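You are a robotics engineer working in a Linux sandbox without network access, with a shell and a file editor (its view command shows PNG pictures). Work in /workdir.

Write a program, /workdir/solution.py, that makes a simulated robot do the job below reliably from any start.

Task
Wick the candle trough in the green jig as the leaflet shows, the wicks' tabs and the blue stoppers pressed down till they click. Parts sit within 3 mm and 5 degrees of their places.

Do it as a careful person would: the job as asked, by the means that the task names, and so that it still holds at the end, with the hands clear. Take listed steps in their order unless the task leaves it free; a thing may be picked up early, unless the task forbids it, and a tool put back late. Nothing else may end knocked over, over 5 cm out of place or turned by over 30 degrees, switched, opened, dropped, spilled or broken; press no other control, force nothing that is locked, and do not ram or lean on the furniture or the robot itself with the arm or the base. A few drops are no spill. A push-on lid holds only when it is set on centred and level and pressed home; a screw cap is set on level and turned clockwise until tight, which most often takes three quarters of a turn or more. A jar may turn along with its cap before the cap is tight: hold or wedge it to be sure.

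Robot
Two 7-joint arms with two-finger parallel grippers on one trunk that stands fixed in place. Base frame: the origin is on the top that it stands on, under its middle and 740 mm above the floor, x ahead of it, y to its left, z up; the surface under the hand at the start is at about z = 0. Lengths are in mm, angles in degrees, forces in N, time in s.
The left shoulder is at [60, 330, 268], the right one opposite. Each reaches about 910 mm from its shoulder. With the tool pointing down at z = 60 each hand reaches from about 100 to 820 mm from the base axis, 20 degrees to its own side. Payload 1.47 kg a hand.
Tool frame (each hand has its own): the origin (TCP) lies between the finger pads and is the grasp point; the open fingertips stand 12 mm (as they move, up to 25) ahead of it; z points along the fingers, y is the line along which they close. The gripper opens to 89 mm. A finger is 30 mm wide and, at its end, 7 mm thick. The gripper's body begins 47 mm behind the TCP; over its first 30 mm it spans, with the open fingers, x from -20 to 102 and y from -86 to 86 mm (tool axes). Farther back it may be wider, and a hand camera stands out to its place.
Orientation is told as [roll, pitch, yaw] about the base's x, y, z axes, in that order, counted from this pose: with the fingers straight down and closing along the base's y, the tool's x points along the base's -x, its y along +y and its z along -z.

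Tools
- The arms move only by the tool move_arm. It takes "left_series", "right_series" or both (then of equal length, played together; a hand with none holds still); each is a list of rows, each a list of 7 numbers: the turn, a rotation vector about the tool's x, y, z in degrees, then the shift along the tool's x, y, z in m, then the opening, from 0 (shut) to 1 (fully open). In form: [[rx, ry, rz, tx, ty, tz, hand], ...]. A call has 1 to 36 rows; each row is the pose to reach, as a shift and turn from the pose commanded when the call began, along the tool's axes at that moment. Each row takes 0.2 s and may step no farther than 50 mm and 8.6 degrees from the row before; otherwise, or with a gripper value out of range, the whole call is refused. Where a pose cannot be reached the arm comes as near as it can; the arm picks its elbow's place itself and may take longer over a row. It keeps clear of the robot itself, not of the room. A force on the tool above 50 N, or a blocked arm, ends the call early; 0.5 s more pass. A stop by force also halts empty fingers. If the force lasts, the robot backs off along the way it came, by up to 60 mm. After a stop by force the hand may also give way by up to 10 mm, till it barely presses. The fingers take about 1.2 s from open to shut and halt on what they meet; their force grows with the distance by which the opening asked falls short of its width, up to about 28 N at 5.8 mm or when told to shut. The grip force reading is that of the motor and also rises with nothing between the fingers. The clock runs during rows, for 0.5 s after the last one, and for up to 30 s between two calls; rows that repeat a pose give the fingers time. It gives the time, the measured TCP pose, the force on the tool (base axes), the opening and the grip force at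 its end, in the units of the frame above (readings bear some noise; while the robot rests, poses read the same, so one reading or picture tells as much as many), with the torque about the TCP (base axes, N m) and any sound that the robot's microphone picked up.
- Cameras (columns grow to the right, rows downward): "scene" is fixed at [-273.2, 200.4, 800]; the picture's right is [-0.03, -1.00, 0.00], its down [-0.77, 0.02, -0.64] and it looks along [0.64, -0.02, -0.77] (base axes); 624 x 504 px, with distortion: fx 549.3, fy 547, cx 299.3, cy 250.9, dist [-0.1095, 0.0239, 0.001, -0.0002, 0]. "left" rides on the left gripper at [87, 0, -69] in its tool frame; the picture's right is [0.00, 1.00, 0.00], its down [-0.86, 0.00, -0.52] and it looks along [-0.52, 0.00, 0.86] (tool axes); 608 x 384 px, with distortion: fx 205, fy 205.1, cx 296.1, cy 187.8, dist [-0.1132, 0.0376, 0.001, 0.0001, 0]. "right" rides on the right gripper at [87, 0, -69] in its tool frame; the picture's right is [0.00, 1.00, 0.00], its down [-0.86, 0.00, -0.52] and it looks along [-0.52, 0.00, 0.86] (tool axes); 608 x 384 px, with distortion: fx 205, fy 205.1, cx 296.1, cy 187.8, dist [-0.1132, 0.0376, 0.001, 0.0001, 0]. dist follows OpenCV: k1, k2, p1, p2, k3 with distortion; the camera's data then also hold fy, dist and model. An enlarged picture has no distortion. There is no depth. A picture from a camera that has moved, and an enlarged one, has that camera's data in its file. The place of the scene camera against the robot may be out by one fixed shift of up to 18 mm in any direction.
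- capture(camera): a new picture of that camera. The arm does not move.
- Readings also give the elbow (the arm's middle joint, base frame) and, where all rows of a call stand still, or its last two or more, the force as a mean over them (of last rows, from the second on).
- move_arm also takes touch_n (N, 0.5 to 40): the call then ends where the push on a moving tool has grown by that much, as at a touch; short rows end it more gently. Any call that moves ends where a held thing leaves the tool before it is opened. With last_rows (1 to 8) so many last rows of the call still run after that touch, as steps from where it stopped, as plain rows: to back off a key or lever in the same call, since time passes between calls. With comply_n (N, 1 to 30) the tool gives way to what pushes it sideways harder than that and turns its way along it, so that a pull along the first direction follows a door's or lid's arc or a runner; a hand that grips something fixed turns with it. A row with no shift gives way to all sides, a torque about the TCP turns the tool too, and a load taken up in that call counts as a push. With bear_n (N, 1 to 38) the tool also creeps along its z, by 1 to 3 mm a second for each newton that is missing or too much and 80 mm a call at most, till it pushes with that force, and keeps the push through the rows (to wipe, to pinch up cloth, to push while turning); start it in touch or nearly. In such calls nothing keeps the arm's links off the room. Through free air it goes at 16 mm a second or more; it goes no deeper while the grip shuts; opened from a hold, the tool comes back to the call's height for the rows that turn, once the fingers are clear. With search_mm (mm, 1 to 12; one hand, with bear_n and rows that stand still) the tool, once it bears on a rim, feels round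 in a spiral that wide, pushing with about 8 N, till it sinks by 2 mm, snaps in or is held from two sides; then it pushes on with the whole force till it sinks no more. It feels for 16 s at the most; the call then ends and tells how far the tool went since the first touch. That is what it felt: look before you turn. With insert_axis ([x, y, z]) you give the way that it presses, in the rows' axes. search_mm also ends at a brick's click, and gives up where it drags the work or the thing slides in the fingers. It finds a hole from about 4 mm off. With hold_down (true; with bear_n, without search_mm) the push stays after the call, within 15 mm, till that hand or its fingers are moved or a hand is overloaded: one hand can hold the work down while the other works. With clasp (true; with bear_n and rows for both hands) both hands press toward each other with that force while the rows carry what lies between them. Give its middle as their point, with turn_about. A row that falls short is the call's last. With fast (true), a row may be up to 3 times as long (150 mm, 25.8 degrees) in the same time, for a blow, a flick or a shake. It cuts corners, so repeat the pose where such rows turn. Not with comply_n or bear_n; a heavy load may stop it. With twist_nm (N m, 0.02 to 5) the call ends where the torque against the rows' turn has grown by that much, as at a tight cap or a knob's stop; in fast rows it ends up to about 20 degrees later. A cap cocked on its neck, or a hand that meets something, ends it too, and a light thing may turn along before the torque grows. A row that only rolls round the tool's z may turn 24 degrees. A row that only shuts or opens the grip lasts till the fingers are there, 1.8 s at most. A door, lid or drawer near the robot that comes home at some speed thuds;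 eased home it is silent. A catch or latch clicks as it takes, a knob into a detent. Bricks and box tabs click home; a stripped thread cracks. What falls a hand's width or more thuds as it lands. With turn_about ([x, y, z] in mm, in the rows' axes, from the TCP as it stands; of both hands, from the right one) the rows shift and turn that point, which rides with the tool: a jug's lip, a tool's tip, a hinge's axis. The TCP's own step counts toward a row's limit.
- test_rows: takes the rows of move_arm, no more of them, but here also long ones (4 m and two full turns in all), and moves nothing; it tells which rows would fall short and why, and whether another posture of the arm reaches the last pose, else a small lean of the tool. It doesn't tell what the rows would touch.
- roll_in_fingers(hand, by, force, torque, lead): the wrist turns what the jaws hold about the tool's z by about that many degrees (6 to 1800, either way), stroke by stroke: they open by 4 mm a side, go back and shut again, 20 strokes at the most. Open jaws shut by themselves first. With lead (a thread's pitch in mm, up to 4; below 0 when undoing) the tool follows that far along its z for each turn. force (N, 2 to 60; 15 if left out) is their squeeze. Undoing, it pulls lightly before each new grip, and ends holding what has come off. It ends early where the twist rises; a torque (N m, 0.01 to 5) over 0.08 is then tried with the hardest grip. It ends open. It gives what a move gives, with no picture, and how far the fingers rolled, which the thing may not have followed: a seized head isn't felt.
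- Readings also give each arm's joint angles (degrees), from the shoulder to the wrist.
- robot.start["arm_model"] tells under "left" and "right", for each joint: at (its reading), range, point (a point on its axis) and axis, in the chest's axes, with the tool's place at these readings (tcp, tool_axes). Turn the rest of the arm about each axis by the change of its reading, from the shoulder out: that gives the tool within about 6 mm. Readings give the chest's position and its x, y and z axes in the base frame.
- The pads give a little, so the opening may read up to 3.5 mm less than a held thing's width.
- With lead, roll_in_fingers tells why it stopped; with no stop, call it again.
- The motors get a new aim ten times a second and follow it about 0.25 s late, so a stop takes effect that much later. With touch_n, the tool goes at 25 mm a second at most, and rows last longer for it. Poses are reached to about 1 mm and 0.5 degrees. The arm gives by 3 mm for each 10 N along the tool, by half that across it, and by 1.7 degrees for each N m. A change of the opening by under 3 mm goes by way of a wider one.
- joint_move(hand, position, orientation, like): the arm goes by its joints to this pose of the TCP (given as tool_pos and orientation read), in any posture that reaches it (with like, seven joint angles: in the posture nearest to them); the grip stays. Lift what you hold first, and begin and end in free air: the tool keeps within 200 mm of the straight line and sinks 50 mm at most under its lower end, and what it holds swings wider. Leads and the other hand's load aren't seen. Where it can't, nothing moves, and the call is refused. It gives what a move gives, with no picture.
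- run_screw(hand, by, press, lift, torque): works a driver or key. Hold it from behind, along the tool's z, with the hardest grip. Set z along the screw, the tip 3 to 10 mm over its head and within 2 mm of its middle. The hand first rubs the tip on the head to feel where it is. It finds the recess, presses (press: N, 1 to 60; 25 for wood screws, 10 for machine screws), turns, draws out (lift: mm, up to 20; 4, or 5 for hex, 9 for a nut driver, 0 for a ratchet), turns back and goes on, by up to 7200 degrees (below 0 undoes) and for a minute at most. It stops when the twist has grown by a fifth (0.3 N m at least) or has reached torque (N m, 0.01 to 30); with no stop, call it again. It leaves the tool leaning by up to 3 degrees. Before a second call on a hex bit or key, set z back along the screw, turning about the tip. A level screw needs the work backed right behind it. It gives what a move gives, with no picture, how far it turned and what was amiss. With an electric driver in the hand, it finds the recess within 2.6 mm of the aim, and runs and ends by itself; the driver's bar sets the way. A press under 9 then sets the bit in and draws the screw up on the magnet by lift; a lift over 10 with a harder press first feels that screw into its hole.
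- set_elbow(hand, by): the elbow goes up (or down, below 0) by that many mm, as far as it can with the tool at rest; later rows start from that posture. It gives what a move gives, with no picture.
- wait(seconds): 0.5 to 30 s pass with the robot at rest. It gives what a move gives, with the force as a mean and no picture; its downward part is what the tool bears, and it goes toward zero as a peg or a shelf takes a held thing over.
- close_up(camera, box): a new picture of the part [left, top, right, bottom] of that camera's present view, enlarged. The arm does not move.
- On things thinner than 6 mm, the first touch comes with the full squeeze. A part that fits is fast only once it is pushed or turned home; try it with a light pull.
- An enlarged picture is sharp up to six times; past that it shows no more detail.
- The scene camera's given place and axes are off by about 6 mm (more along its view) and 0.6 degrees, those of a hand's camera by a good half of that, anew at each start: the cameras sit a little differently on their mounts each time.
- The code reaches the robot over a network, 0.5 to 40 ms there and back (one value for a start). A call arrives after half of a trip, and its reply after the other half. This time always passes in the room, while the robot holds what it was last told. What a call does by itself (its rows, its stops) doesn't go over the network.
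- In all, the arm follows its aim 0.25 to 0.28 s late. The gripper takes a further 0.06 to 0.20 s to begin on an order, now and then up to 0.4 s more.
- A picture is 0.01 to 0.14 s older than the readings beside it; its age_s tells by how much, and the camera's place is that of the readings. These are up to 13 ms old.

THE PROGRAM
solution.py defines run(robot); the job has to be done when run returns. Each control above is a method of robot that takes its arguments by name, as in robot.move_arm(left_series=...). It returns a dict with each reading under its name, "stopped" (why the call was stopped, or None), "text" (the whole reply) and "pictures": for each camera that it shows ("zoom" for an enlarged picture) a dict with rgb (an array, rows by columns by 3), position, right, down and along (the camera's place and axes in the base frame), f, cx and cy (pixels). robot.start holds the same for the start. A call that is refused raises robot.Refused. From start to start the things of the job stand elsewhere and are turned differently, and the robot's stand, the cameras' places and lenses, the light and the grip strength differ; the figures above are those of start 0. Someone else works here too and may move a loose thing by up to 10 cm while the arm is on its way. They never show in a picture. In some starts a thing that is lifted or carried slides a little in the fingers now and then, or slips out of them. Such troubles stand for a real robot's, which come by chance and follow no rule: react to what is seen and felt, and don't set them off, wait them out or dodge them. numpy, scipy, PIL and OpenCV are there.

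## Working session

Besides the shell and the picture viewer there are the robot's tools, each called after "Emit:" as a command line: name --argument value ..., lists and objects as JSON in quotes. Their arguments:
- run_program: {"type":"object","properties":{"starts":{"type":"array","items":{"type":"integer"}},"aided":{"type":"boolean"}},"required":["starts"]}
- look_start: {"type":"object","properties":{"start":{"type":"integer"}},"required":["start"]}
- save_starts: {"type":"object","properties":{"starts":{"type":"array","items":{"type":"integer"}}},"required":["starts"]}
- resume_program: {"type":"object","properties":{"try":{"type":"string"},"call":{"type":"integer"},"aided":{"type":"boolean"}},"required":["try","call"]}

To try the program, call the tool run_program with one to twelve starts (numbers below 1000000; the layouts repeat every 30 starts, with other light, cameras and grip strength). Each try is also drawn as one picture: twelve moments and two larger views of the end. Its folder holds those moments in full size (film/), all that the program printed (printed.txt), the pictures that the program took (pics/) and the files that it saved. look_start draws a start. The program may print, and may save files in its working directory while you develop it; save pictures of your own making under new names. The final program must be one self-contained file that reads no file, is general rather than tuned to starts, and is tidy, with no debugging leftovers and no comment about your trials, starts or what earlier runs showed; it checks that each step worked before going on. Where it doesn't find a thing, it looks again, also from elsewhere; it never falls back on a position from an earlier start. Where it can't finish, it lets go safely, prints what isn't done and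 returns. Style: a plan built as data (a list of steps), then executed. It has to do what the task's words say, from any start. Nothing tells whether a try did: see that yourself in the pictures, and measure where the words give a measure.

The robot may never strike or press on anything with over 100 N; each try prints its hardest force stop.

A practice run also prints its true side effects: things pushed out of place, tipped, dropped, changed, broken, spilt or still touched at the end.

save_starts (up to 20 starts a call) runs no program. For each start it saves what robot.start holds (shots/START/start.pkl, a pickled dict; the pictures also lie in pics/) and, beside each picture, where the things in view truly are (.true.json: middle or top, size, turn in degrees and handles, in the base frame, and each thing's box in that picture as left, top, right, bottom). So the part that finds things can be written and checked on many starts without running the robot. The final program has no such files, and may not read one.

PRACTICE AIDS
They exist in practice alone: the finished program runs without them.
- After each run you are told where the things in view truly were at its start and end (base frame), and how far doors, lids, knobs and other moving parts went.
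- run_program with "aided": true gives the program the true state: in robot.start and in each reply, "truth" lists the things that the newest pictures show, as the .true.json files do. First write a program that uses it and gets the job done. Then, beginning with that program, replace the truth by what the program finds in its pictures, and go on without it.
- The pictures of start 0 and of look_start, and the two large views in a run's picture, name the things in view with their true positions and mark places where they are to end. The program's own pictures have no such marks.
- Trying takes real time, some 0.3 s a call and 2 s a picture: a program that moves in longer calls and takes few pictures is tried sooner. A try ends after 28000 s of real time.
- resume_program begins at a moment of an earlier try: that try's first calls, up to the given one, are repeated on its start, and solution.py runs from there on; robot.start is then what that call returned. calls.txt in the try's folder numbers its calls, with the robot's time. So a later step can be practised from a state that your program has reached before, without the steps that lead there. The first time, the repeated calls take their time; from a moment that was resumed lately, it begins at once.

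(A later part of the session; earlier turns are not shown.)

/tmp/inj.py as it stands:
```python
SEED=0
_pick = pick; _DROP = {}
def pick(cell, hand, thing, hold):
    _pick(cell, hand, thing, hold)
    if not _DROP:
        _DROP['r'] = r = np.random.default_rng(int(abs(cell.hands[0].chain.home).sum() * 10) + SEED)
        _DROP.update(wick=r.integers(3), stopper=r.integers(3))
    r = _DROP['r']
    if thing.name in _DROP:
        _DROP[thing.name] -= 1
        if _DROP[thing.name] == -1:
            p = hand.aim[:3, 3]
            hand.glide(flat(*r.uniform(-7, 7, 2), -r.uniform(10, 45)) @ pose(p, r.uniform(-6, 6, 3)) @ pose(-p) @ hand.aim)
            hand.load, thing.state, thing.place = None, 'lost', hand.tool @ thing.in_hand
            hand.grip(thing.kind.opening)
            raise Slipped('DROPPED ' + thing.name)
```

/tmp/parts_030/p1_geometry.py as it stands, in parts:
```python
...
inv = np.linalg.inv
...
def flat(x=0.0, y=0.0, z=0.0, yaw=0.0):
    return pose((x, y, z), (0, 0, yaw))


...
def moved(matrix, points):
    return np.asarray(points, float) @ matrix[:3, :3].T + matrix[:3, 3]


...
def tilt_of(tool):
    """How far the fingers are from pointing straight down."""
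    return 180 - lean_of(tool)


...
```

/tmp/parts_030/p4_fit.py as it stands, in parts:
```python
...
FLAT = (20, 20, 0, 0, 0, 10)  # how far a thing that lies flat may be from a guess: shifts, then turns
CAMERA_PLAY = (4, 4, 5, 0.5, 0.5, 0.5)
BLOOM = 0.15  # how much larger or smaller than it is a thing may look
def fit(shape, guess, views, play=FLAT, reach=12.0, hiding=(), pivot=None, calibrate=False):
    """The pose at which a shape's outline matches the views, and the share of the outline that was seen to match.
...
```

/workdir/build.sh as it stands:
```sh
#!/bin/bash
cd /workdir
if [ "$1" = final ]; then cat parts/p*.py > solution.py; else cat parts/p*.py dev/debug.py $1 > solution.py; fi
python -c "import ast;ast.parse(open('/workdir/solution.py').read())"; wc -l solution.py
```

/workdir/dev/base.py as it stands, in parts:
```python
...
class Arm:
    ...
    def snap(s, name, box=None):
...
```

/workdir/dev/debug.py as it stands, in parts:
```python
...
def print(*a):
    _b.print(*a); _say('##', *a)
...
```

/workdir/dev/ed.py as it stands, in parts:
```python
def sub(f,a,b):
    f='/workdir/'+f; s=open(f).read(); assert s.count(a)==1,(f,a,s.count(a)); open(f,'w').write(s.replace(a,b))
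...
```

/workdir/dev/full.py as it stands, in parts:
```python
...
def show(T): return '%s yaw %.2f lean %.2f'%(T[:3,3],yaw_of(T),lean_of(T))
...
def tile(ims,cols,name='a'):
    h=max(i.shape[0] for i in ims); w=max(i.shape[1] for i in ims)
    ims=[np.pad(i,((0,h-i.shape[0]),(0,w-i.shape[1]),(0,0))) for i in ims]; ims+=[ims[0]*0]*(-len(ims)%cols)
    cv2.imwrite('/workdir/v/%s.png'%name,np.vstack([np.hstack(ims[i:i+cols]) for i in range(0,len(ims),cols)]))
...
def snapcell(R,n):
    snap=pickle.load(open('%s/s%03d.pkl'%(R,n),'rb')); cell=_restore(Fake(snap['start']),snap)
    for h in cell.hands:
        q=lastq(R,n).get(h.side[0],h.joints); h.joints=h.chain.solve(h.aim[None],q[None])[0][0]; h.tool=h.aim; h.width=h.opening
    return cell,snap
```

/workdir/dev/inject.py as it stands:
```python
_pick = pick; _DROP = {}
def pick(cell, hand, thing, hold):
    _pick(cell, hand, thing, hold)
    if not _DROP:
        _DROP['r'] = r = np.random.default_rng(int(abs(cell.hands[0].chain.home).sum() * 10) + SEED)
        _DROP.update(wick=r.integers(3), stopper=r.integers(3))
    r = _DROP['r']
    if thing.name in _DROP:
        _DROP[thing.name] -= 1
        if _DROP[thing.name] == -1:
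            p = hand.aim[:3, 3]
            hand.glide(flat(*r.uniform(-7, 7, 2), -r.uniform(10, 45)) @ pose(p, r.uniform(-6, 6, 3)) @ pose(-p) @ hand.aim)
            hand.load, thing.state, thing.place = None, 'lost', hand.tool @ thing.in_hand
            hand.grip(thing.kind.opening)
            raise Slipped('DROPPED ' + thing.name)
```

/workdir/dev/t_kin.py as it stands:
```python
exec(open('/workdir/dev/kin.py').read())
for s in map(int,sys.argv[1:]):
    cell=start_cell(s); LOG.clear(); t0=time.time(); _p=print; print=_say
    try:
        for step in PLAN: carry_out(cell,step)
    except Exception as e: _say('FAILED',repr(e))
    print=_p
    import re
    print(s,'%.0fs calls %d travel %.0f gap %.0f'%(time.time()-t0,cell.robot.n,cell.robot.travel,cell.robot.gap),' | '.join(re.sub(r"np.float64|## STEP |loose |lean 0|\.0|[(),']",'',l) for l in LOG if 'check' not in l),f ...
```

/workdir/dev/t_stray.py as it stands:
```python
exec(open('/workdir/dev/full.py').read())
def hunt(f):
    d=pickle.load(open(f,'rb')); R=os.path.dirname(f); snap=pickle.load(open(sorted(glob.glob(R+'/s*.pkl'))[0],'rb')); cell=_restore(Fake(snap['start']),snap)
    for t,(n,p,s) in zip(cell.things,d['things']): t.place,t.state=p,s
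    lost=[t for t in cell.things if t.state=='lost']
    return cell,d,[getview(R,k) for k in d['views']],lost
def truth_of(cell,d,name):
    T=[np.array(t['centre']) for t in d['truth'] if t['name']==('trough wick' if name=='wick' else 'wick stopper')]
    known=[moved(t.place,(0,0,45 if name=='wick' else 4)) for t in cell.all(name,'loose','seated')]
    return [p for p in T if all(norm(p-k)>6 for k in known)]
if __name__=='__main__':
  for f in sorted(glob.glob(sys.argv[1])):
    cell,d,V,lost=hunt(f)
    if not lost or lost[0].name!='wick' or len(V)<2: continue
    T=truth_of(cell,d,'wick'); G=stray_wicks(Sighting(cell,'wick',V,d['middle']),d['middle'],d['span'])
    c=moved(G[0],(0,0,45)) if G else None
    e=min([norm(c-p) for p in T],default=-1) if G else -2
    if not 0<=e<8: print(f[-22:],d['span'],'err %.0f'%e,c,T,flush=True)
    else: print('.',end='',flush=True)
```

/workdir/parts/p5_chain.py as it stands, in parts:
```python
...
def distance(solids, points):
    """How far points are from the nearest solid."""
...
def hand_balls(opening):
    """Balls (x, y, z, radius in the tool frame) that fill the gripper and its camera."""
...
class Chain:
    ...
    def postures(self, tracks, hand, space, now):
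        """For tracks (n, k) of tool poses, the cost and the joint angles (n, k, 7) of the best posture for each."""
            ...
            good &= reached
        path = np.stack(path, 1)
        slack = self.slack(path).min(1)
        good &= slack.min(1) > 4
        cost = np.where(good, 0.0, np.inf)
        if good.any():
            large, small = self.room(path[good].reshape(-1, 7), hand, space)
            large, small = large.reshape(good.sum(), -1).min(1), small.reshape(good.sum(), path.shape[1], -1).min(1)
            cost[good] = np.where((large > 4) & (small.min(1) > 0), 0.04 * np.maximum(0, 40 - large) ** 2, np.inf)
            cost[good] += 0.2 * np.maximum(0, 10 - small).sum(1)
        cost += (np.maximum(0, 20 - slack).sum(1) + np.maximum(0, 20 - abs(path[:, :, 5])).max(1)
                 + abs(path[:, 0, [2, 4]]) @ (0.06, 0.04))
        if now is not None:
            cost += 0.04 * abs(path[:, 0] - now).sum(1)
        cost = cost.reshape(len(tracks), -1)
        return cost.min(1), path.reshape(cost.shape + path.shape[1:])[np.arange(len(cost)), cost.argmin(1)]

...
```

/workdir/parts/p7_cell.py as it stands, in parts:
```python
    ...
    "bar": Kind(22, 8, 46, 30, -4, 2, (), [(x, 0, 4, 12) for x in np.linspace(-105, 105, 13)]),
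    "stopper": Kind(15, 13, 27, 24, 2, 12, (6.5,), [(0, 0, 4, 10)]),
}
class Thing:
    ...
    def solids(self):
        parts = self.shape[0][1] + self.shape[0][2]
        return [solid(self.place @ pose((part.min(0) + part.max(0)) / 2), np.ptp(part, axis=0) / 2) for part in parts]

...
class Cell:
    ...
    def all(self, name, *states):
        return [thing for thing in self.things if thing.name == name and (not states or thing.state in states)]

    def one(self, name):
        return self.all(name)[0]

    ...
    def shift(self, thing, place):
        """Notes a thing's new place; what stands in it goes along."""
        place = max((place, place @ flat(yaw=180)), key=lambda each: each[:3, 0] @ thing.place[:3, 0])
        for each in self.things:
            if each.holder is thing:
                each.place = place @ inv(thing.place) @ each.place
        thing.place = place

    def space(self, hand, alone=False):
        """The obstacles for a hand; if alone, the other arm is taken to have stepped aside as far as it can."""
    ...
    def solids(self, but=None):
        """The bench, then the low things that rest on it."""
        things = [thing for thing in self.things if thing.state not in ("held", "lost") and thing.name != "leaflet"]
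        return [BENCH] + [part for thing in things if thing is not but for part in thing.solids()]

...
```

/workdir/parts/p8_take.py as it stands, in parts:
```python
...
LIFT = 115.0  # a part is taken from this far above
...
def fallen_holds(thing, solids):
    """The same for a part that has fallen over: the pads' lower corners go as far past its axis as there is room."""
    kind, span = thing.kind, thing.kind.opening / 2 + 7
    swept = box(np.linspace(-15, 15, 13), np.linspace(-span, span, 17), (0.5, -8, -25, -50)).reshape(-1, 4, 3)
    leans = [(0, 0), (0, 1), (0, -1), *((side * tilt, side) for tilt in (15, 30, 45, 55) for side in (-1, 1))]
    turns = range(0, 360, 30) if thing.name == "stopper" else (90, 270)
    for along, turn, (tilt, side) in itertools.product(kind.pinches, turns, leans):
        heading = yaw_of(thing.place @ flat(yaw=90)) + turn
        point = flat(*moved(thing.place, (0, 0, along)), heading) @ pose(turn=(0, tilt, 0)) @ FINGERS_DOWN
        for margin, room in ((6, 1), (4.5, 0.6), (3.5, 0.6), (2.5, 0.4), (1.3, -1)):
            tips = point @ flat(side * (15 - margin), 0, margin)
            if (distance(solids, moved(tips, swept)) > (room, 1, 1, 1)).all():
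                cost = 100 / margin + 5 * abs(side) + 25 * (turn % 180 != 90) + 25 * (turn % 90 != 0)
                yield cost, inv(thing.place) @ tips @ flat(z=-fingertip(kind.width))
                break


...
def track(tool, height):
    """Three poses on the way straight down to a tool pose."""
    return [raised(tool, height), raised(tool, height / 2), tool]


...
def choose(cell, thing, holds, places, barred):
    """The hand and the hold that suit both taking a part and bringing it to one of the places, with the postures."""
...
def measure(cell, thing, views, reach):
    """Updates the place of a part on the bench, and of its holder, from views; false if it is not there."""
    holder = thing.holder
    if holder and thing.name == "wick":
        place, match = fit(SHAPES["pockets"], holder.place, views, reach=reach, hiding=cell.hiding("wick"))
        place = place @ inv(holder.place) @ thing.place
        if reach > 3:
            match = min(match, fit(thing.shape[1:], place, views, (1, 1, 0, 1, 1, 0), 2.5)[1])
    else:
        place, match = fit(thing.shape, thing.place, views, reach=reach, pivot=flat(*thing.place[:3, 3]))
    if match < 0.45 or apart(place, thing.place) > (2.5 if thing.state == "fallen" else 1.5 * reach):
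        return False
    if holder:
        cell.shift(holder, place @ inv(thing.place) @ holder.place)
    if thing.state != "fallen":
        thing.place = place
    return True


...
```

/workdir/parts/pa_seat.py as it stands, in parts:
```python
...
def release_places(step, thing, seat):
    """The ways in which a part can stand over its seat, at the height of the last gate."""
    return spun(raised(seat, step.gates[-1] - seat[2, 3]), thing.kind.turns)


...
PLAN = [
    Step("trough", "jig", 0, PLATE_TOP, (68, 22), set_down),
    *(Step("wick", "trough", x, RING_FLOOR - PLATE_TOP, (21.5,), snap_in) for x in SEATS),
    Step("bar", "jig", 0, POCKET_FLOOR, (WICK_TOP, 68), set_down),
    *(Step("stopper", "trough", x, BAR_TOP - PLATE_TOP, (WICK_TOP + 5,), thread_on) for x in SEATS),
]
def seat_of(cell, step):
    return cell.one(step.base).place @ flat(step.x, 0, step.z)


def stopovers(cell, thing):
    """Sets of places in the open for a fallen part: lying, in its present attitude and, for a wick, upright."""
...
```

```bash
cd /workdir && cat > /tmp/e5.py <<'EOF'
exec(open('/workdir/dev/ed.py').read())
sub('parts/p8_take.py','''        place, match = fit(thing.shape, thing.place, views, reach=reach, pivot=flat(*thing.place[:3, 3]))
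''','''        play = ROUND if thing.name in ("wick", "stopper") else FLAT
        place, match = fit(thing.shape, thing.place, views, play, reach, pivot=flat(*thing.place[:3, 3]))
''')
sub('parts/p4_fit.py','CAMERA_PLAY = (','ROUND = (20, 20, 0, 0, 0, 0)\nCAMERA_PLAY = (')
sub('parts/p7_cell.py','24, 2, 12, (6.5,)','24, 2, 12, (5,)')
EOF
python /tmp/e5.py; cat > /tmp/s4.py <<'EOF'
__name__='x'
exec(open('/workdir/dev/t_stray.py').read())
s,h1=15,408
R='runs/030_start%d'%s; sn=423
_,d,V,lost=hunt(R+'/h%03d.pkl'%h1); cell,snap=snapcell(R,sn); H=cell.one('stopper holder')
place,match=fit(H.shape,H.place,V,reach=8); cell.shift(H,place)
thing=cell.all('stopper','fallen')[0]; print(show(inv(cell.one('jig').place)@thing.place),show(inv(H.place)@thing.place))
for cost,hold in fallen_holds(thing,cell.solids(but=thing)):
    T=thing.place@hold; hb=hand_balls(27); g=distance(cell.solids(),moved(T,hb[:,:3]))-hb[:,3]
    print('%.0f'%cost,hold[2,:3],'tilt %.0f'%tilt_of(T),'worst',hb[g.argmin()],'%.1f'%g.min(),[h.chain.postures(np.array([track(T,LIFT)]),hb,cell.space(h,True),None)[0] for h in cell.hands])
_,d,V,lost=hunt(R+'/h421.pkl'); tile([np.clip(v.rgb[...,::-1],0,255).astype('u1')[::2,::2] for v in V],4)
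EOF
python /tmp/s4.py
```

```text
[-105.16   56.39    8.38] yaw 162.41 lean 91.04 [ 49.57 -40.81   8.38] yaw 172.67 lean 91.04
107 [-0.01 -1.    0.01] tilt 45 worst [ -8.   -19.5   17.79   7.  ] -0.3 [array([inf]), array([inf])]
107 [-0.01 -1.    0.01] tilt 55 worst [ -8.   -19.5   17.79   7.  ] 0.6 [array([inf]), array([inf])]
132 [ 0.44 -0.87 -0.23] tilt 30 worst [   0.  -22. -100.   33.] -11.3 [array([inf]), array([inf])]
132 [ 0.42 -0.87  0.27] tilt 30 worst [-8.   19.5  17.79  7.  ] -0.8 [array([inf]), array([inf])]
132 [ 0.34 -0.87  0.37] tilt 45 worst [-8.   19.5  17.79  7.  ] 0.9 [array([inf]), array([inf])]
95 [ 0.27 -0.87  0.42] tilt 55 worst [-8.   19.5  17.79  7.  ] 1.0 [array([inf]), array([inf])]
107 [0.01 1.   0.01] tilt 45 worst [ 8.   19.5  17.79  7.  ] -0.3 [array([inf]), array([inf])]
107 [0.01 1.   0.01] tilt 55 worst [ 94.   0. -84.  22.] -17.7 [array([inf]), array([inf])]
132 [-0.42  0.87  0.27] tilt 30 worst [  8.   -19.5   17.79   7.  ] -0.8 [array([inf]), array([inf])]
132 [-0.44  0.87 -0.23] tilt 30 worst [   0.   22. -100.   33.] -11.3 [array([inf]), array([inf])]
132 [-0.34  0.87  0.37] tilt 45 worst [  8.   -19.5   17.79   7.  ] 0.9 [array([inf]), array([inf])]
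95 [-0.27  0.87  0.42] tilt 55 worst [ 94.   0. -84.  22.] -19.4 [array([inf]), array([inf])]
```

View /workdir/v/a.png

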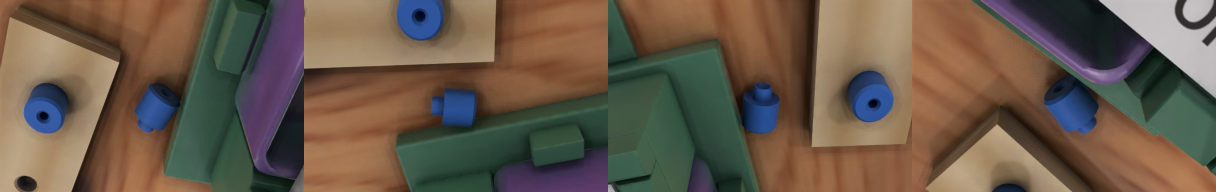

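```bash
cd /workdir && cat > /tmp/e6.py <<'EOF'
exec(open('/workdir/dev/ed.py').read())
P='parts/p8_take.py'
sub(P,'''    leans = [(0, 0), (0, 1), (0, -1), *((side * tilt, side) for tilt in (15, 30, 45, 55) for side in (-1, 1))]
    turns = range(0, 360, 30) if thing.name == "stopper" else (90, 270)
''','''    leans = [(0, side) for side in (0, -0.5, 0.5, -1, 1)]
    leans += [(side * tilt, side) for tilt in (15, 30, 45, 55) for side in (-1, 1)]
    turns = range(0, 360, 15) if thing.name == "stopper" else (90, 270)
''')
sub(P,'cost = 100 / margin + 5 * abs(side) + 25 * (turn % 180 != 90) + 25 * (turn % 90 != 0)','cost = 100 / margin + 5 * abs(side) + 20 * (turn % 180 != 90) + 30 * abs(np.sin(np.radians(2 * turn)))')
sub('parts/p5_chain.py','(small.min(1) > 0)','(small.min(1) > -2)')
EOF
python /tmp/e6.py; cat > /tmp/s4.py <<'EOF'
__name__='x'
exec(open('/workdir/dev/t_stray.py').read())
_say=lambda *a:print(*a)
for s,h1,sn in [(12,352,367),(15,408,423),(3,381,396),(19,359,374)]:
    R='runs/030_start%d'%s; sn=min(int(f[-7:-4]) for f in glob.glob(R+'/s*.pkl') if int(f[-7:-4])>h1+5)
    _,d,V,lost=hunt(R+'/h%03d.pkl'%h1); cell,snap=snapcell(R,sn); H=cell.one('stopper holder')
    t0=time.time(); place,match=fit(H.shape,H.place,V,reach=8); cell.shift(H,place)
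    thing=cell.all('stopper','fallen')[0]
    holds=list(fallen_holds(thing,cell.solids(but=thing))); print(s,sn,'holds',len(holds),'%.1fs'%(time.time()-t0))
    step=PLAN[snap['step']]; seats=release_places(step,thing,seat_of(cell,step))
    for k,places in enumerate([seats]+stopovers(cell,thing)):
        c=choose(cell,thing,holds,places,Counter()); print('  aim',k,c and (c[0][0],np.array(c[0][1:]),'tilt %.0f'%tilt_of(thing.place@c[2])),'%.1fs'%(time.time()-t0))
        if c: break
EOF
python /tmp/s4.py
```

```text
12 365 holds 50 8.3s
  aim 0 None 8.3s
  aim 1 ('right', array([ 5., -9., -0.,  0.]), 'tilt 0') 10.4s
15 421 holds 18 6.8s
  aim 0 None 6.8s
  aim 1 None 7.7s
  aim 2 None 8.4s
3 394 holds 20 8.1s
  aim 0 None 8.1s
  aim 1 ('right', array([ 3., 10.,  1.,  1.]), 'tilt 15') 8.9s
19 372 holds 312 2.2s
  aim 0 None 3.3s
  aim 1 None 4.0s
  aim 2 ('right', array([-2.,  6., -8.,  3.]), 'tilt 15') 16.2s
```

```bash
cd /workdir && cat > /tmp/s4.py <<'EOF'
__name__='x'
exec(open('/workdir/dev/t_stray.py').read())
R='runs/030_start15'
_,d,V,lost=hunt(R+'/h408.pkl'); cell,snap=snapcell(R,423); H=cell.one('stopper holder')
place,match=fit(H.shape,H.place,V,reach=8); cell.shift(H,place)
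thing=cell.all('stopper','fallen')[0]
for cost,hold in fallen_holds(thing,cell.solids(but=thing)):
    T=thing.place@hold; hb=hand_balls(27); g=distance(cell.solids(),moved(T,hb[:,:3]))-hb[:,3]
    print('%.0f'%cost,hold[2,:3],'tilt %.0f'%tilt_of(T),'worst',hb[g.argmin()],'%.1f'%g.min(),[h.chain.postures(np.array([track(T,LIFT)]),hb,cell.space(h,True),None)[0] for h in cell.hands])
J=inv(cell.one('jig').place)
for t in cell.things: print(t.name,t.state,show(J@t.place))
EOF
python /tmp/s4.py
```

```text
102 [-0.01 -1.    0.01] tilt 45 worst [ -8.   -19.5   17.79   7.  ] -0.3 [array([inf]), array([inf])]
102 [-0.01 -1.    0.01] tilt 55 worst [ -8.   -19.5   17.79   7.  ] 0.6 [array([inf]), array([inf])]
117 [ 0.21 -0.97  0.15] tilt 30 worst [ -8.   -19.5   17.79   7.  ] 1.8 [array([inf]), array([inf])]
80 [ 0.17 -0.97  0.2 ] tilt 45 worst [-8.   19.5  17.79  7.  ] 2.4 [array([inf]), array([inf])]
62 [ 0.13 -0.97  0.22] tilt 55 worst [ -8.   -19.5    2.79   7.  ] 2.0 [array([inf]), array([inf])]
128 [ 0.44 -0.87 -0.23] tilt 30 worst [   0.  -22. -100.   33.] -11.3 [array([inf]), array([inf])]
128 [ 0.42 -0.87  0.27] tilt 30 worst [-8.   19.5  17.79  7.  ] -0.8 [array([inf]), array([inf])]
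128 [ 0.34 -0.87  0.37] tilt 45 worst [-8.   19.5  17.79  7.  ] 0.9 [array([inf]), array([inf])]
91 [ 0.27 -0.87  0.42] tilt 55 worst [-8.   19.5  17.79  7.  ] 1.0 [array([inf]), array([inf])]
102 [0.01 1.   0.01] tilt 45 worst [ 8.   19.5  17.79  7.  ] -0.3 [array([inf]), array([inf])]
102 [0.01 1.   0.01] tilt 55 worst [ 94.   0. -84.  22.] -17.7 [array([inf]), array([inf])]
117 [-0.21  0.97  0.15] tilt 30 worst [ 8.   19.5  17.79  7.  ] 1.8 [array([inf]), array([inf])]
80 [-0.17  0.97  0.2 ] tilt 45 worst [  8.   -19.5   17.79   7.  ] 2.4 [array([inf]), array([inf])]
62 [-0.13  0.97  0.22] tilt 55 worst [ 94.   0. -84.  22.] -22.2 [array([inf]), array([inf])]
128 [-0.42  0.87  0.27] tilt 30 worst [  8.   -19.5   17.79   7.  ] -0.8 [array([inf]), array([inf])]
128 [-0.44  0.87 -0.23] tilt 30 worst [   0.   22. -100.   33.] -11.3 [array([inf]), array([inf])]
128 [-0.34  0.87  0.37] tilt 45 worst [  8.   -19.5   17.79   7.  ] 0.9 [array([inf]), array([inf])]
91 [-0.27  0.87  0.42] tilt 55 worst [ 94.   0. -84.  22.] -19.4 [array([inf]), array([inf])]
leaflet loose [   7.47 -316.25    0.  ] yaw -172.88 lean 0.00
jig loose [-0.  0.  0.] yaw 0.00 lean 0.00
trough seated [-0.12  0.11 12.  ] yaw -179.68 lean 0.00
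bar seated [-0.12  0.11 58.  ] yaw -179.68 lean 0.00
wick holder loose [-152.46 -122.91    0.  ] yaw -6.61 lean 0.00
wick seated [54.88  0.42 17.  ] yaw 120.32 lean 0.00
wick seated [-0.12  0.11 17.  ] yaw 120.32 lean 0.00
wick seated [-55.12  -0.2   17.  ] yaw 120.32 lean 0.00
stopper holder loose [-146.67  105.38   -0.  ] yaw -10.26 lean 0.00
stopper seated [55.77  0.82 66.  ] yaw -119.68 lean 0.00
stopper fallen [-105.16   56.39    8.38] yaw 162.41 lean 91.04
stopper loose [-102.39   97.36   14.  ] yaw -10.26 lean 0.00
```

```bash
cd /workdir && (python dev/t_kin.py 1 12 | cut -c1-300 &  python dev/t_kin.py 17 3 | cut -c1-300; wait); (echo "SEED=0"; cat dev/inject.py) > /tmp/inj.py; ./build.sh /tmp/inj.py
```

```text
17 18s calls 140 travel 1171 gap 44 trough left 0 0 -10 4  | park r [ 102  -48   -2   84    0   87 -134] | wick left 0 0 -10 11  | wick left 0 0 -10 11  | wick left 0 0 -10 11  | bar left 3 0 -10 3  | stopper left -3 0 -10 4  | stopper left 0 0 -10 3  | stopper left -3 0 -10 4 
3 13s calls 134 travel 1074 gap 122 trough left 0 0 -10 4  | park r [  26  -44    1   90    0  109 -133] | wick left 0 0 -10 11  | wick left 0 0 -10 11  | wick left 0 0 -10 11  | bar left 0 0 -10 3  | stopper left 0 0 -10 3  | stopper left 0 0 -10 3  | stopper left 0 0 -10 3 
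1 19s calls 159 travel 1709 gap 43 trough right 0 0 -10 4  | park l [  17   -3    6   38    0   72 -124] | wick right 0 0 -10 11  | wick right 0 0 -10 11  | wick right 0 0 -10 11  | bar left -3 0 -10 3  | park r [-130   18  -11  119    0  109  110] | stopper left 3 0 -10 4  | park r [ 32 -50   2  83
12 19s calls 148 travel 1441 gap 20 trough left 0 0 -10 4  | park r [  86  -48   15   88    0  102 -135] | wick left 0 0 -10 11  | wick left 0 0 -10 11  | wick left 0 0 -10 11  | bar left 0 0 -10 3  | stopper left 3 0 -10 4  | stopper left 3 0 -10 4  | stopper right 0 0 -10 3  | park l [142 -53   8 
1726 solution.py
```

Emit:
run_program --starts '[17,9,12,19,3,6,0,2,7,8,11,14]' --aided true

```text
start 17: the program ran to its end; ended at 910 s after 607 calls; force stops 0; side effects: none; picture: runs/031_start17/film.png
truly, at the start (base frame, mm): candle trough middle [339.0, 321.0, 23.0], turned -79.0 degrees; centring bar middle [185.0, 419.0, 16.0], turned -93.0 degrees; trough wick middle [214.0, -141.0, 51.0], turned -55.0 degrees; wick stopper middle [37.0, -110.0, 18.0], turned -72.0 degrees; trough wick middle [240.0, -178.0, 51.0], turned -55.0 degrees; wick stopper middle [49.0, -153.0, 18.0], turned -72.0 degrees; trough wick middle [266.0, -214.0, 51.0], turned -55.0 degrees; wick stopper middle [62.0, -197.0, 18.0], turned -72.0 degrees; leaflet middle [516.0, 49.0, 133.0], turned -86.0 degrees; wick holder middle [240.0, -178.0, 7.0], turned -55.0 degrees
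truly, at the end (base frame, mm): candle trough middle [188.0, 75.0, 35.0], turned -90.0 degrees; centring bar middle [188.0, 75.0, 62.0], turned 90.0 degrees; trough wick middle [188.0, 75.0, 62.0], turned -30.0 degrees; wick stopper middle [188.0, 75.0, 70.0], turned -52.0 degrees; trough wick middle [188.0, 20.0, 62.0], turned -60.0 degrees; wick stopper middle [188.0, 130.0, 70.0], turned -75.0 degrees; trough wick middle [188.0, 130.0, 62.0], turned 54.0 degrees; wick stopper middle [188.0, 20.0, 70.0], turned -38.0 degrees; leaflet middle [516.0, 49.0, 133.0], turned -86.0 degrees; wick holder middle [238.0, -178.0, 7.0], turned -54.0 degrees; stopper holder middle [49.0, -152.0, 7.0], turned -74.0 degrees; bar rest middle [172.0, 420.0, 6.0], turned -93.0 degrees
the trough is not where it was; trying again
DROPPED wick; trying again
the wick is not where it was; trying again
the fingers did not close on the wick; trying again
the fingers did not close on the wick; trying again
the stopper is not where it was; trying again
DROPPED stopper; trying again
The trough is wicked.
real time 945

start 9: the program ran to its end; ended at 1000 s after 678 calls; force stops 0; side effects: none; picture: runs/031_start9/film.png
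truly, at the start (base frame, mm): candle trough middle [518.0, 281.0, 23.0], turned -128.0 degrees; centring bar middle [365.0, 459.0, 16.0], turned -152.0 degrees; trough wick middle [246.0, 41.0, 51.0], turned -161.0 degrees; wick stopper middle [169.0, 163.0, 18.0], turned -144.0 degrees; trough wick middle [203.0, 26.0, 51.0], turned -161.0 degrees; wick stopper middle [132.0, 138.0, 18.0], turned -144.0 degrees; trough wick middle [161.0, 11.0, 51.0], turned -161.0 degrees; wick stopper middle [94.0, 113.0, 18.0], turned -144.0 degrees; leaflet middle [524.0, -28.0, 133.0], turned -140.0 degrees; bar rest middle [359.0, 470.0, 6.0], turned -152.0 degrees; wick holder middle [203.0, 26.0, 7.0], turned -161.0 degrees
truly, at the end (base frame, mm): candle trough middle [328.0, 203.0, 35.0], turned -135.0 degrees; centring bar middle [328.0, 203.0, 62.0], turned -135.0 degrees; trough wick middle [328.0, 203.0, 62.0], turned -135.0 degrees; wick stopper middle [328.0, 203.0, 70.0], turned -105.0 degrees; trough wick middle [367.0, 242.0, 62.0], turned -105.0 degrees; wick stopper middle [289.0, 164.0, 70.0], turned 146.0 degrees; trough wick middle [289.0, 164.0, 62.0], turned 170.0 degrees; wick stopper middle [367.0, 242.0, 70.0], turned -78.0 degrees; stopper holder middle [131.0, 138.0, 7.0], turned -146.0 degrees; wick holder middle [203.0, 27.0, 7.0], turned -160.0 degrees; leaflet middle [524.0, -28.0, 133.0], turned -140.0 degrees; bar rest middle [359.0, 470.0, 6.0], turned -152.0 degrees
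DROPPED wick; trying again
the fingers did not close on the wick; trying again
DROPPED stopper; trying again
The trough is wicked.
real time 999

start 12: the program ran to its end; ended at 854 s after 575 calls; force stops 0; side effects: none; picture: runs/031_start12/film.png
truly, at the start (base frame, mm): candle trough middle [539.0, 353.0, 23.0], turned -132.0 degrees; centring bar middle [456.0, 510.0, 16.0], turned -143.0 degrees; trough wick middle [255.0, -95.0, 51.0], turned -164.0 degrees; wick stopper middle [68.0, 162.0, 18.0], turned -164.0 degrees; trough wick middle [212.0, -107.0, 51.0], turned -164.0 degrees; wick stopper middle [25.0, 151.0, 18.0], turned -164.0 degrees; trough wick middle [168.0, -120.0, 51.0], turned -164.0 degrees; wick stopper middle [-19.0, 140.0, 18.0], turned -164.0 degrees; leaflet middle [564.0, 102.0, 133.0], turned -128.0 degrees; wick holder middle [212.0, -107.0, 7.0], turned -164.0 degrees; bar rest middle [449.0, 520.0, 6.0], turned -143.0 degrees
truly, at the end (base frame, mm): candle trough middle [327.0, 202.0, 35.0], turned -135.0 degrees; centring bar middle [327.0, 202.0, 62.0], turned -135.0 degrees; trough wick middle [289.0, 163.0, 62.0], turned -146.0 degrees; wick stopper middle [327.0, 202.0, 70.0], turned -174.0 degrees; trough wick middle [327.0, 202.0, 62.0], turned -135.0 degrees; wick stopper middle [289.0, 163.0, 70.0], turned -21.0 degrees; trough wick middle [366.0, 241.0, 62.0], turned -105.0 degrees; wick stopper middle [366.0, 241.0, 70.0], turned -64.0 degrees; leaflet middle [564.0, 102.0, 133.0], turned -128.0 degrees; stopper holder middle [25.0, 151.0, 7.0], turned -166.0 degrees; wick holder middle [212.0, -107.0, 7.0], turned -164.0 degrees; bar rest middle [449.0, 520.0, 6.0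], turned -143.0 degrees
the wick is not where it was; trying again
DROPPED wick; trying again
the wick is not where it was; trying again
DROPPED stopper; trying again
the stopper is not where it was; trying again
The trough is wicked.
real time 1001

start 19: the program ran to its end; ended at 828 s after 543 calls; force stops 0; side effects: none; picture: runs/031_start19/film.png
truly, at the start (base frame, mm): candle trough middle [552.0, 368.0, 23.0], turned -121.0 degrees; centring bar middle [447.0, 527.0, 16.0], turned -117.0 degrees; trough wick middle [249.0, 24.0, 51.0], turned -147.0 degrees; wick stopper middle [105.0, 145.0, 18.0], turned -115.0 degrees; trough wick middle [211.0, -1.0, 51.0], turned -147.0 degrees; wick stopper middle [84.0, 105.0, 18.0], turned -115.0 degrees; trough wick middle [173.0, -26.0, 51.0], turned -147.0 degrees; wick stopper middle [63.0, 65.0, 18.0], turned -115.0 degrees; leaflet middle [532.0, 36.0, 133.0], turned -121.0 degrees; bar rest middle [435.0, 533.0, 6.0], turned -117.0 degrees; wick holder middle [211.0, -1.0, 7.0], turned -147.0 degrees
truly, at the end (base frame, mm): candle trough middle [328.0, 203.0, 35.0], turned -135.0 degrees; centring bar middle [328.0, 203.0, 62.0], turned -135.0 degrees; trough wick middle [328.0, 203.0, 62.0], turned -105.0 degrees; wick stopper middle [328.0, 203.0, 70.0], turned -139.0 degrees; trough wick middle [367.0, 242.0, 62.0], turned -105.0 degrees; wick stopper middle [367.0, 242.0, 70.0], turned -135.0 degrees; trough wick middle [289.0, 164.0, 62.0], turned -33.0 degrees; wick stopper middle [289.0, 164.0, 70.0], turned -155.0 degrees; leaflet middle [532.0, 36.0, 133.0], turned -121.0 degrees; wick holder middle [211.0, 1.0, 7.0], turned -147.0 degrees; stopper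 holder middle [84.0, 105.0, 7.0], turned -118.0 degrees; bar rest middle [435.0, 533.0, 6.0], turned -117.0 degrees
DROPPED wick; trying again
DROPPED stopper; trying again
the right hand can't get there; trying again
the right hand can't get there; trying again
the right hand can't get there; trying again
The trough is wicked.
real time 874

start 3: the program ran to its end; ended at 852 s after 628 calls; force stops 0; side effects: none; picture: runs/031_start3/film.png
truly, at the start (base frame, mm): candle trough middle [620.0, 303.0, 23.0], turned -112.0 degrees; centring bar middle [472.0, 490.0, 16.0], turned -144.0 degrees; trough wick middle [184.0, 15.0, 51.0], turned -136.0 degrees; wick stopper middle [163.0, 131.0, 18.0], turned -155.0 degrees; trough wick middle [152.0, -17.0, 51.0], turned -136.0 degrees; wick stopper middle [121.0, 113.0, 18.0], turned -155.0 degrees; trough wick middle [120.0, -48.0, 51.0], turned -136.0 degrees; wick stopper middle [80.0, 96.0, 18.0], turned -155.0 degrees; leaflet middle [459.0, -23.0, 133.0], turned -122.0 degrees; wick holder middle [152.0, -17.0, 7.0], turned -136.0 degrees; stopper holder middle [121.0, 113.0, 7.0], turned -157.0 degrees; bar rest middle [464.0, 500.0, 6.0], turned -144.0 degrees
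truly, at the end (base frame, mm): candle trough middle [327.0, 203.0, 35.0], turned -135.0 degrees; centring bar middle [327.0, 203.0, 62.0], turned -135.0 degrees; trough wick middle [327.0, 203.0, 62.0], turned -15.0 degrees; wick stopper middle [288.0, 164.0, 70.0], turned -132.0 degrees; trough wick middle [289.0, 164.0, 62.0], turned 160.0 degrees; wick stopper middle [327.0, 203.0, 70.0], turned -163.0 degrees; trough wick middle [366.0, 241.0, 62.0], turned -75.0 degrees; wick stopper middle [366.0, 242.0, 70.0], turned 166.0 degrees; leaflet middle [459.0, -23.0, 133.0], turned -122.0 degrees; stopper holder middle [121.0, 112.0, 7.0], turned -157.0 degrees; wick holder middle [152.0, -16.0, 7.0], turned -136.0 degrees; bar rest middle [464.0, 500.0, 6.0], turned -144.0 degrees
DROPPED wick; trying again
DROPPED stopper; trying again
The trough is wicked.
real time 795

start 6: the program ran to its end; ended at 736 s after 536 calls; force stops 0; side effects: none; picture: runs/031_start6/film.png
truly, at the start (base frame, mm): candle trough middle [590.0, 341.0, 23.0], turned -115.0 degrees; centring bar middle [378.0, 487.0, 16.0], turned -103.0 degrees; trough wick middle [214.0, 41.0, 51.0], turned -114.0 degrees; wick stopper middle [151.0, 177.0, 18.0], turned -164.0 degrees; trough wick middle [195.0, -1.0, 51.0], turned -114.0 degrees; wick stopper middle [107.0, 166.0, 18.0], turned -164.0 degrees; trough wick middle [177.0, -42.0, 51.0], turned -114.0 degrees; wick stopper middle [64.0, 155.0, 18.0], turned -164.0 degrees; leaflet middle [488.0, -34.0, 133.0], turned -146.0 degrees; bar rest middle [365.0, 490.0, 6.0], turned -103.0 degrees; wick holder middle [195.0, -1.0, 7.0], turned -114.0 degrees
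truly, at the end (base frame, mm): candle trough middle [327.0, 203.0, 35.0], turned -134.0 degrees; centring bar middle [327.0, 203.0, 62.0], turned -135.0 degrees; trough wick middle [289.0, 164.0, 62.0], turned -110.0 degrees; wick stopper middle [288.0, 164.0, 70.0], turned 131.0 degrees; trough wick middle [327.0, 203.0, 62.0], turned -75.0 degrees; wick stopper middle [327.0, 203.0, 70.0], turned 137.0 degrees; trough wick middle [366.0, 242.0, 62.0], turned -45.0 degrees; wick stopper middle [366.0, 242.0, 70.0], turned 123.0 degrees; leaflet middle [488.0, -34.0, 133.0], turned -146.0 degrees; stopper holder middle [107.0, 165.0, 7.0], turned -165.0 degrees; wick holder middle [195.0, 1.0, 7.0], turned -114.0 degrees; bar rest middle [365.0, 490.0, 6.0], turned -103.0 degrees
DROPPED wick; trying again
DROPPED stopper; trying again
The trough is wicked.
real time 735

start 0: the program ran to its end; ended at 724 s after 527 calls; force stops 0; side effects: none; picture: runs/031_start0/film.png
truly, at the start (base frame, mm): candle trough middle [565.0, 360.0, 23.0], turned -95.0 degrees; centring bar middle [376.0, 417.0, 16.0], turned -140.0 degrees; trough wick middle [160.0, 1.0, 51.0], turned -109.0 degrees; wick stopper middle [147.0, 175.0, 18.0], turned -130.0 degrees; trough wick middle [146.0, -41.0, 51.0], turned -109.0 degrees; wick stopper middle [117.0, 142.0, 18.0], turned -130.0 degrees; trough wick middle [131.0, -84.0, 51.0], turned -109.0 degrees; wick stopper middle [87.0, 109.0, 18.0], turned -130.0 degrees; leaflet middle [429.0, -7.0, 133.0], turned -138.0 degrees; bar rest middle [368.0, 427.0, 6.0], turned -140.0 degrees; wick holder middle [146.0, -41.0, 7.0], turned -109.0 degrees; stopper holder middle [117.0, 142.0, 7.0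], turned -132.0 degrees
truly, at the end (base frame, mm): candle trough middle [327.0, 204.0, 35.0], turned -135.0 degrees; centring bar middle [327.0, 203.0, 62.0], turned -135.0 degrees; trough wick middle [327.0, 203.0, 62.0], turned -75.0 degrees; wick stopper middle [288.0, 164.0, 70.0], turned -140.0 degrees; trough wick middle [366.0, 242.0, 62.0], turned -45.0 degrees; wick stopper middle [327.0, 203.0, 70.0], turned -150.0 degrees; trough wick middle [288.0, 165.0, 62.0], turned 137.0 degrees; wick stopper middle [366.0, 242.0, 70.0], turned -144.0 degrees; leaflet middle [429.0, -7.0, 133.0], turned -138.0 degrees; stopper holder middle [116.0, 141.0, 7.0], turned -132.0 degrees; bar rest middle [368.0, 427.0, 6.0], turned -140.0 degrees; wick holder middle [145.0, -39.0, 7.0], turned -109.0 degrees
DROPPED wick; trying again
DROPPED stopper; trying again
The trough is wicked.
real time 736

start 2: the program ran to its end; ended at 870 s after 578 calls; force stops 0; side effects: none; picture: runs/031_start2/film.png
truly, at the start (base frame, mm): candle trough middle [576.0, 392.0, 23.0], turned -155.0 degrees; centring bar middle [434.0, 446.0, 16.0], turned -136.0 degrees; trough wick middle [268.0, 47.0, 51.0], turned -141.0 degrees; wick stopper middle [134.0, 235.0, 18.0], turned -107.0 degrees; trough wick middle [234.0, 19.0, 51.0], turned -141.0 degrees; wick stopper middle [119.0, 193.0, 18.0], turned -107.0 degrees; trough wick middle [199.0, -10.0, 51.0], turned -141.0 degrees; wick stopper middle [105.0, 150.0, 18.0], turned -107.0 degrees; leaflet middle [554.0, -8.0, 133.0], turned -145.0 degrees; bar rest middle [425.0, 455.0, 6.0], turned -136.0 degrees; wick holder middle [234.0, 19.0, 7.0], turned -141.0 degrees
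truly, at the end (base frame, mm): candle trough middle [327.0, 203.0, 35.0], turned -135.0 degrees; centring bar middle [327.0, 203.0, 62.0], turned -135.0 degrees; trough wick middle [327.0, 203.0, 62.0], turned -105.0 degrees; wick stopper middle [288.0, 164.0, 70.0], turned 45.0 degrees; trough wick middle [366.0, 242.0, 62.0], turned -75.0 degrees; wick stopper middle [327.0, 203.0, 70.0], turned -134.0 degrees; trough wick middle [289.0, 164.0, 62.0], turned -28.0 degrees; wick stopper middle [366.0, 241.0, 70.0], turned -77.0 degrees; wick holder middle [233.0, 19.0, 7.0], turned -141.0 degrees; stopper holder middle [119.0, 192.0, 7.0], turned -109.0 degrees; leaflet middle [554.0, -8.0, 133.0], turned -145.0 degrees; bar rest middle [425.0, 455.0, 6.0], turned -136.0 degrees
DROPPED wick; trying again
DROPPED stopper; trying again
the stopper is not where it was; trying again
The trough is wicked.
real time 922

start 7: the program ran to its end; ended at 1653 s after 849 calls; force stops 0; side effects: none; picture: runs/031_start7/film.png
truly, at the start (base frame, mm): candle trough middle [431.0, 208.0, 23.0], turned -134.0 degrees; centring bar middle [256.0, 272.0, 16.0], turned -144.0 degrees; trough wick middle [111.0, -140.0, 51.0], turned -171.0 degrees; wick stopper middle [-65.0, -82.0, 18.0], turned -135.0 degrees; trough wick middle [66.0, -148.0, 51.0], turned -171.0 degrees; wick stopper middle [-99.0, -113.0, 18.0], turned -135.0 degrees; trough wick middle [22.0, -155.0, 51.0], turned -171.0 degrees; wick stopper middle [-132.0, -143.0, 18.0], turned -135.0 degrees; leaflet middle [429.0, -57.0, 133.0], turned -133.0 degrees; bar rest middle [248.0, 282.0, 6.0], turned -144.0 degrees
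truly, at the end (base frame, mm): candle trough middle [186.0, 61.0, 35.0], turned -135.0 degrees; centring bar middle [186.0, 61.0, 62.0], turned -135.0 degrees; trough wick middle [186.0, 61.0, 62.0], turned -135.0 degrees; wick stopper middle [147.0, 22.0, 70.0], turned -142.0 degrees; trough wick middle [224.0, 101.0, 62.0], turned -135.0 degrees; wick stopper middle [186.0, 61.0, 70.0], turned 147.0 degrees; trough wick middle [147.0, 22.0, 62.0], turned 132.0 degrees; wick stopper middle [225.0, 100.0, 70.0], turned -179.0 degrees; leaflet middle [429.0, -57.0, 133.0], turned -133.0 degrees; wick holder middle [66.0, -147.0, 7.0], turned -170.0 degrees; bar rest middle [248.0, 282.0, 6.0], turned -144.0 degrees; stopper holder middle [-99.0, -113.0, 7.0], turned -137.0 degrees
DROPPED wick; trying again
no free way for the arm; trying again
no free way for the arm; trying again
no free way for the arm; trying again
no free way for the arm; trying again
no free way for the arm; trying again
the wick left the fingers; trying again
DROPPED stopper; trying again
The trough is wicked.
real time 2066

start 8: the program ran to its end; ended at 963 s after 710 calls; force stops 0; side effects: none; picture: runs/031_start8/film.png
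truly, at the start (base frame, mm): candle trough middle [633.0, 340.0, 23.0], turned -111.0 degrees; centring bar middle [475.0, 478.0, 16.0], turned -123.0 degrees; trough wick middle [205.0, -33.0, 51.0], turned -165.0 degrees; wick stopper middle [139.0, 170.0, 18.0], turned -161.0 degrees; trough wick middle [162.0, -45.0, 51.0], turned -165.0 degrees; wick stopper middle [96.0, 157.0, 18.0], turned -161.0 degrees; trough wick middle [118.0, -56.0, 51.0], turned -165.0 degrees; wick stopper middle [53.0, 144.0, 18.0], turned -161.0 degrees; wick holder middle [162.0, -45.0, 7.0], turned -165.0 degrees; bar rest middle [464.0, 485.0, 6.0], turned -123.0 degrees; leaflet middle [621.0, 57.0, 133.0], turned -134.0 degrees; stopper holder middle [96.0, 157.0, 7.0], turned -163.0 degrees
truly, at the end (base frame, mm): candle trough middle [328.0, 203.0, 35.0], turned -135.0 degrees; centring bar middle [328.0, 203.0, 62.0], turned -135.0 degrees; trough wick middle [289.0, 164.0, 62.0], turned 177.0 degrees; wick stopper middle [328.0, 203.0, 70.0], turned -148.0 degrees; trough wick middle [328.0, 203.0, 62.0], turned -105.0 degrees; wick stopper middle [289.0, 164.0, 70.0], turned -130.0 degrees; trough wick middle [366.0, 243.0, 62.0], turned -105.0 degrees; wick stopper middle [367.0, 242.0, 70.0], turned -175.0 degrees; stopper holder middle [96.0, 157.0, 7.0], turned -163.0 degrees; leaflet middle [621.0, 57.0, 133.0], turned -134.0 degrees; wick holder middle [162.0, -44.0, 7.0], turned -165.0 degrees; bar rest middle [464.0, 485.0, 6.0], turned -123.0 degrees
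the wick is not where it was; trying again
DROPPED wick; trying again
the wick is not where it was; trying again
DROPPED stopper; trying again
a wick's tab does not stay in its ring; trying again
The trough is wicked.
real time 889

start 11: the program ran to its end; ended at 900 s after 637 calls; force stops 0; side effects: none; picture: runs/031_start11/film.png
truly, at the start (base frame, mm): candle trough middle [537.0, 310.0, 23.0], turned -146.0 degrees; centring bar middle [353.0, 418.0, 16.0], turned -142.0 degrees; trough wick middle [237.0, -48.0, 51.0], turned -131.0 degrees; wick stopper middle [169.0, 131.0, 18.0], turned -99.0 degrees; trough wick middle [207.0, -81.0, 51.0], turned -131.0 degrees; wick stopper middle [160.0, 87.0, 18.0], turned -99.0 degrees; trough wick middle [177.0, -115.0, 51.0], turned -131.0 degrees; wick stopper middle [151.0, 43.0, 18.0], turned -99.0 degrees; leaflet middle [593.0, 56.0, 133.0], turned -137.0 degrees; bar rest middle [344.0, 428.0, 6.0], turned -142.0 degrees; wick holder middle [207.0, -81.0, 7.0], turned -131.0 degrees; stopper holder middle [160.0, 87.0, 7.0], turned -102.0 degrees
truly, at the end (base frame, mm): candle trough middle [327.0, 203.0, 35.0], turned -135.0 degrees; centring bar middle [327.0, 203.0, 62.0], turned -135.0 degrees; trough wick middle [327.0, 203.0, 62.0], turned -135.0 degrees; wick stopper middle [288.0, 164.0, 70.0], turned 3.0 degrees; trough wick middle [288.0, 164.0, 62.0], turned 10.0 degrees; wick stopper middle [327.0, 203.0, 70.0], turned -86.0 degrees; trough wick middle [366.0, 242.0, 62.0], turned -75.0 degrees; wick stopper middle [366.0, 242.0, 70.0], turned -65.0 degrees; stopper holder middle [159.0, 88.0, 7.0], turned -102.0 degrees; leaflet middle [599.0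, 46.0, 133.0], turned -134.0 degrees; bar rest middle [344.0, 428.0, 6.0], turned -142.0 degrees; wick holder middle [206.0, -81.0, 7.0], turned -132.0 degrees
the wick left the fingers; trying again
DROPPED wick; trying again
the wick is not where it was; trying again
the wick left the fingers; trying again
the fingers did not close on the wick; trying again
the wick left the fingers; trying again
DROPPED stopper; trying again
The trough is wicked.
real time 886

start 14: the program ran to its end; ended at 758 s after 533 calls; force stops 0; side effects: none; picture: runs/031_start14/film.png
truly, at the start (base frame, mm): candle trough middle [609.0, 293.0, 23.0], turned -84.0 degrees; centring bar middle [443.0, 513.0, 16.0], turned -139.0 degrees; trough wick middle [237.0, 38.0, 51.0], turned -148.0 degrees; wick stopper middle [127.0, 136.0, 18.0], turned -139.0 degrees; trough wick middle [199.0, 14.0, 51.0], turned -148.0 degrees; wick stopper middle [92.0, 107.0, 18.0], turned -139.0 degrees; trough wick middle [161.0, -10.0, 51.0], turned -148.0 degrees; wick stopper middle [57.0, 79.0, 18.0], turned -139.0 degrees; leaflet middle [427.0, -1.0, 133.0], turned -131.0 degrees; bar rest middle [434.0, 523.0, 6.0], turned -139.0 degrees; wick holder middle [199.0, 14.0, 7.0], turned -148.0 degrees
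truly, at the end (base frame, mm): candle trough middle [327.0, 203.0, 35.0], turned -135.0 degrees; centring bar middle [327.0, 203.0, 62.0], turned -135.0 degrees; trough wick middle [288.0, 164.0, 62.0], turned -135.0 degrees; wick stopper middle [327.0, 203.0, 70.0], turned -150.0 degrees; trough wick middle [327.0, 203.0, 62.0], turned -106.0 degrees; wick stopper middle [366.0, 242.0, 70.0], turned -156.0 degrees; trough wick middle [366.0, 242.0, 62.0], turned -75.0 degrees; wick stopper middle [288.0, 164.0, 70.0], turned -13.0 degrees; leaflet middle [427.0, -1.0, 133.0], turned -131.0 degrees; wick holder middle [199.0, 15.0, 7.0], turned -149.0 degrees; stopper holder middle [92.0, 108.0, 7.0], turned -141.0 degrees; bar rest middle [434.0, 523.0, 6.0], turned -139.0 degrees
DROPPED wick; trying again
DROPPED stopper; trying again
The trough is wicked.
real time 783
```

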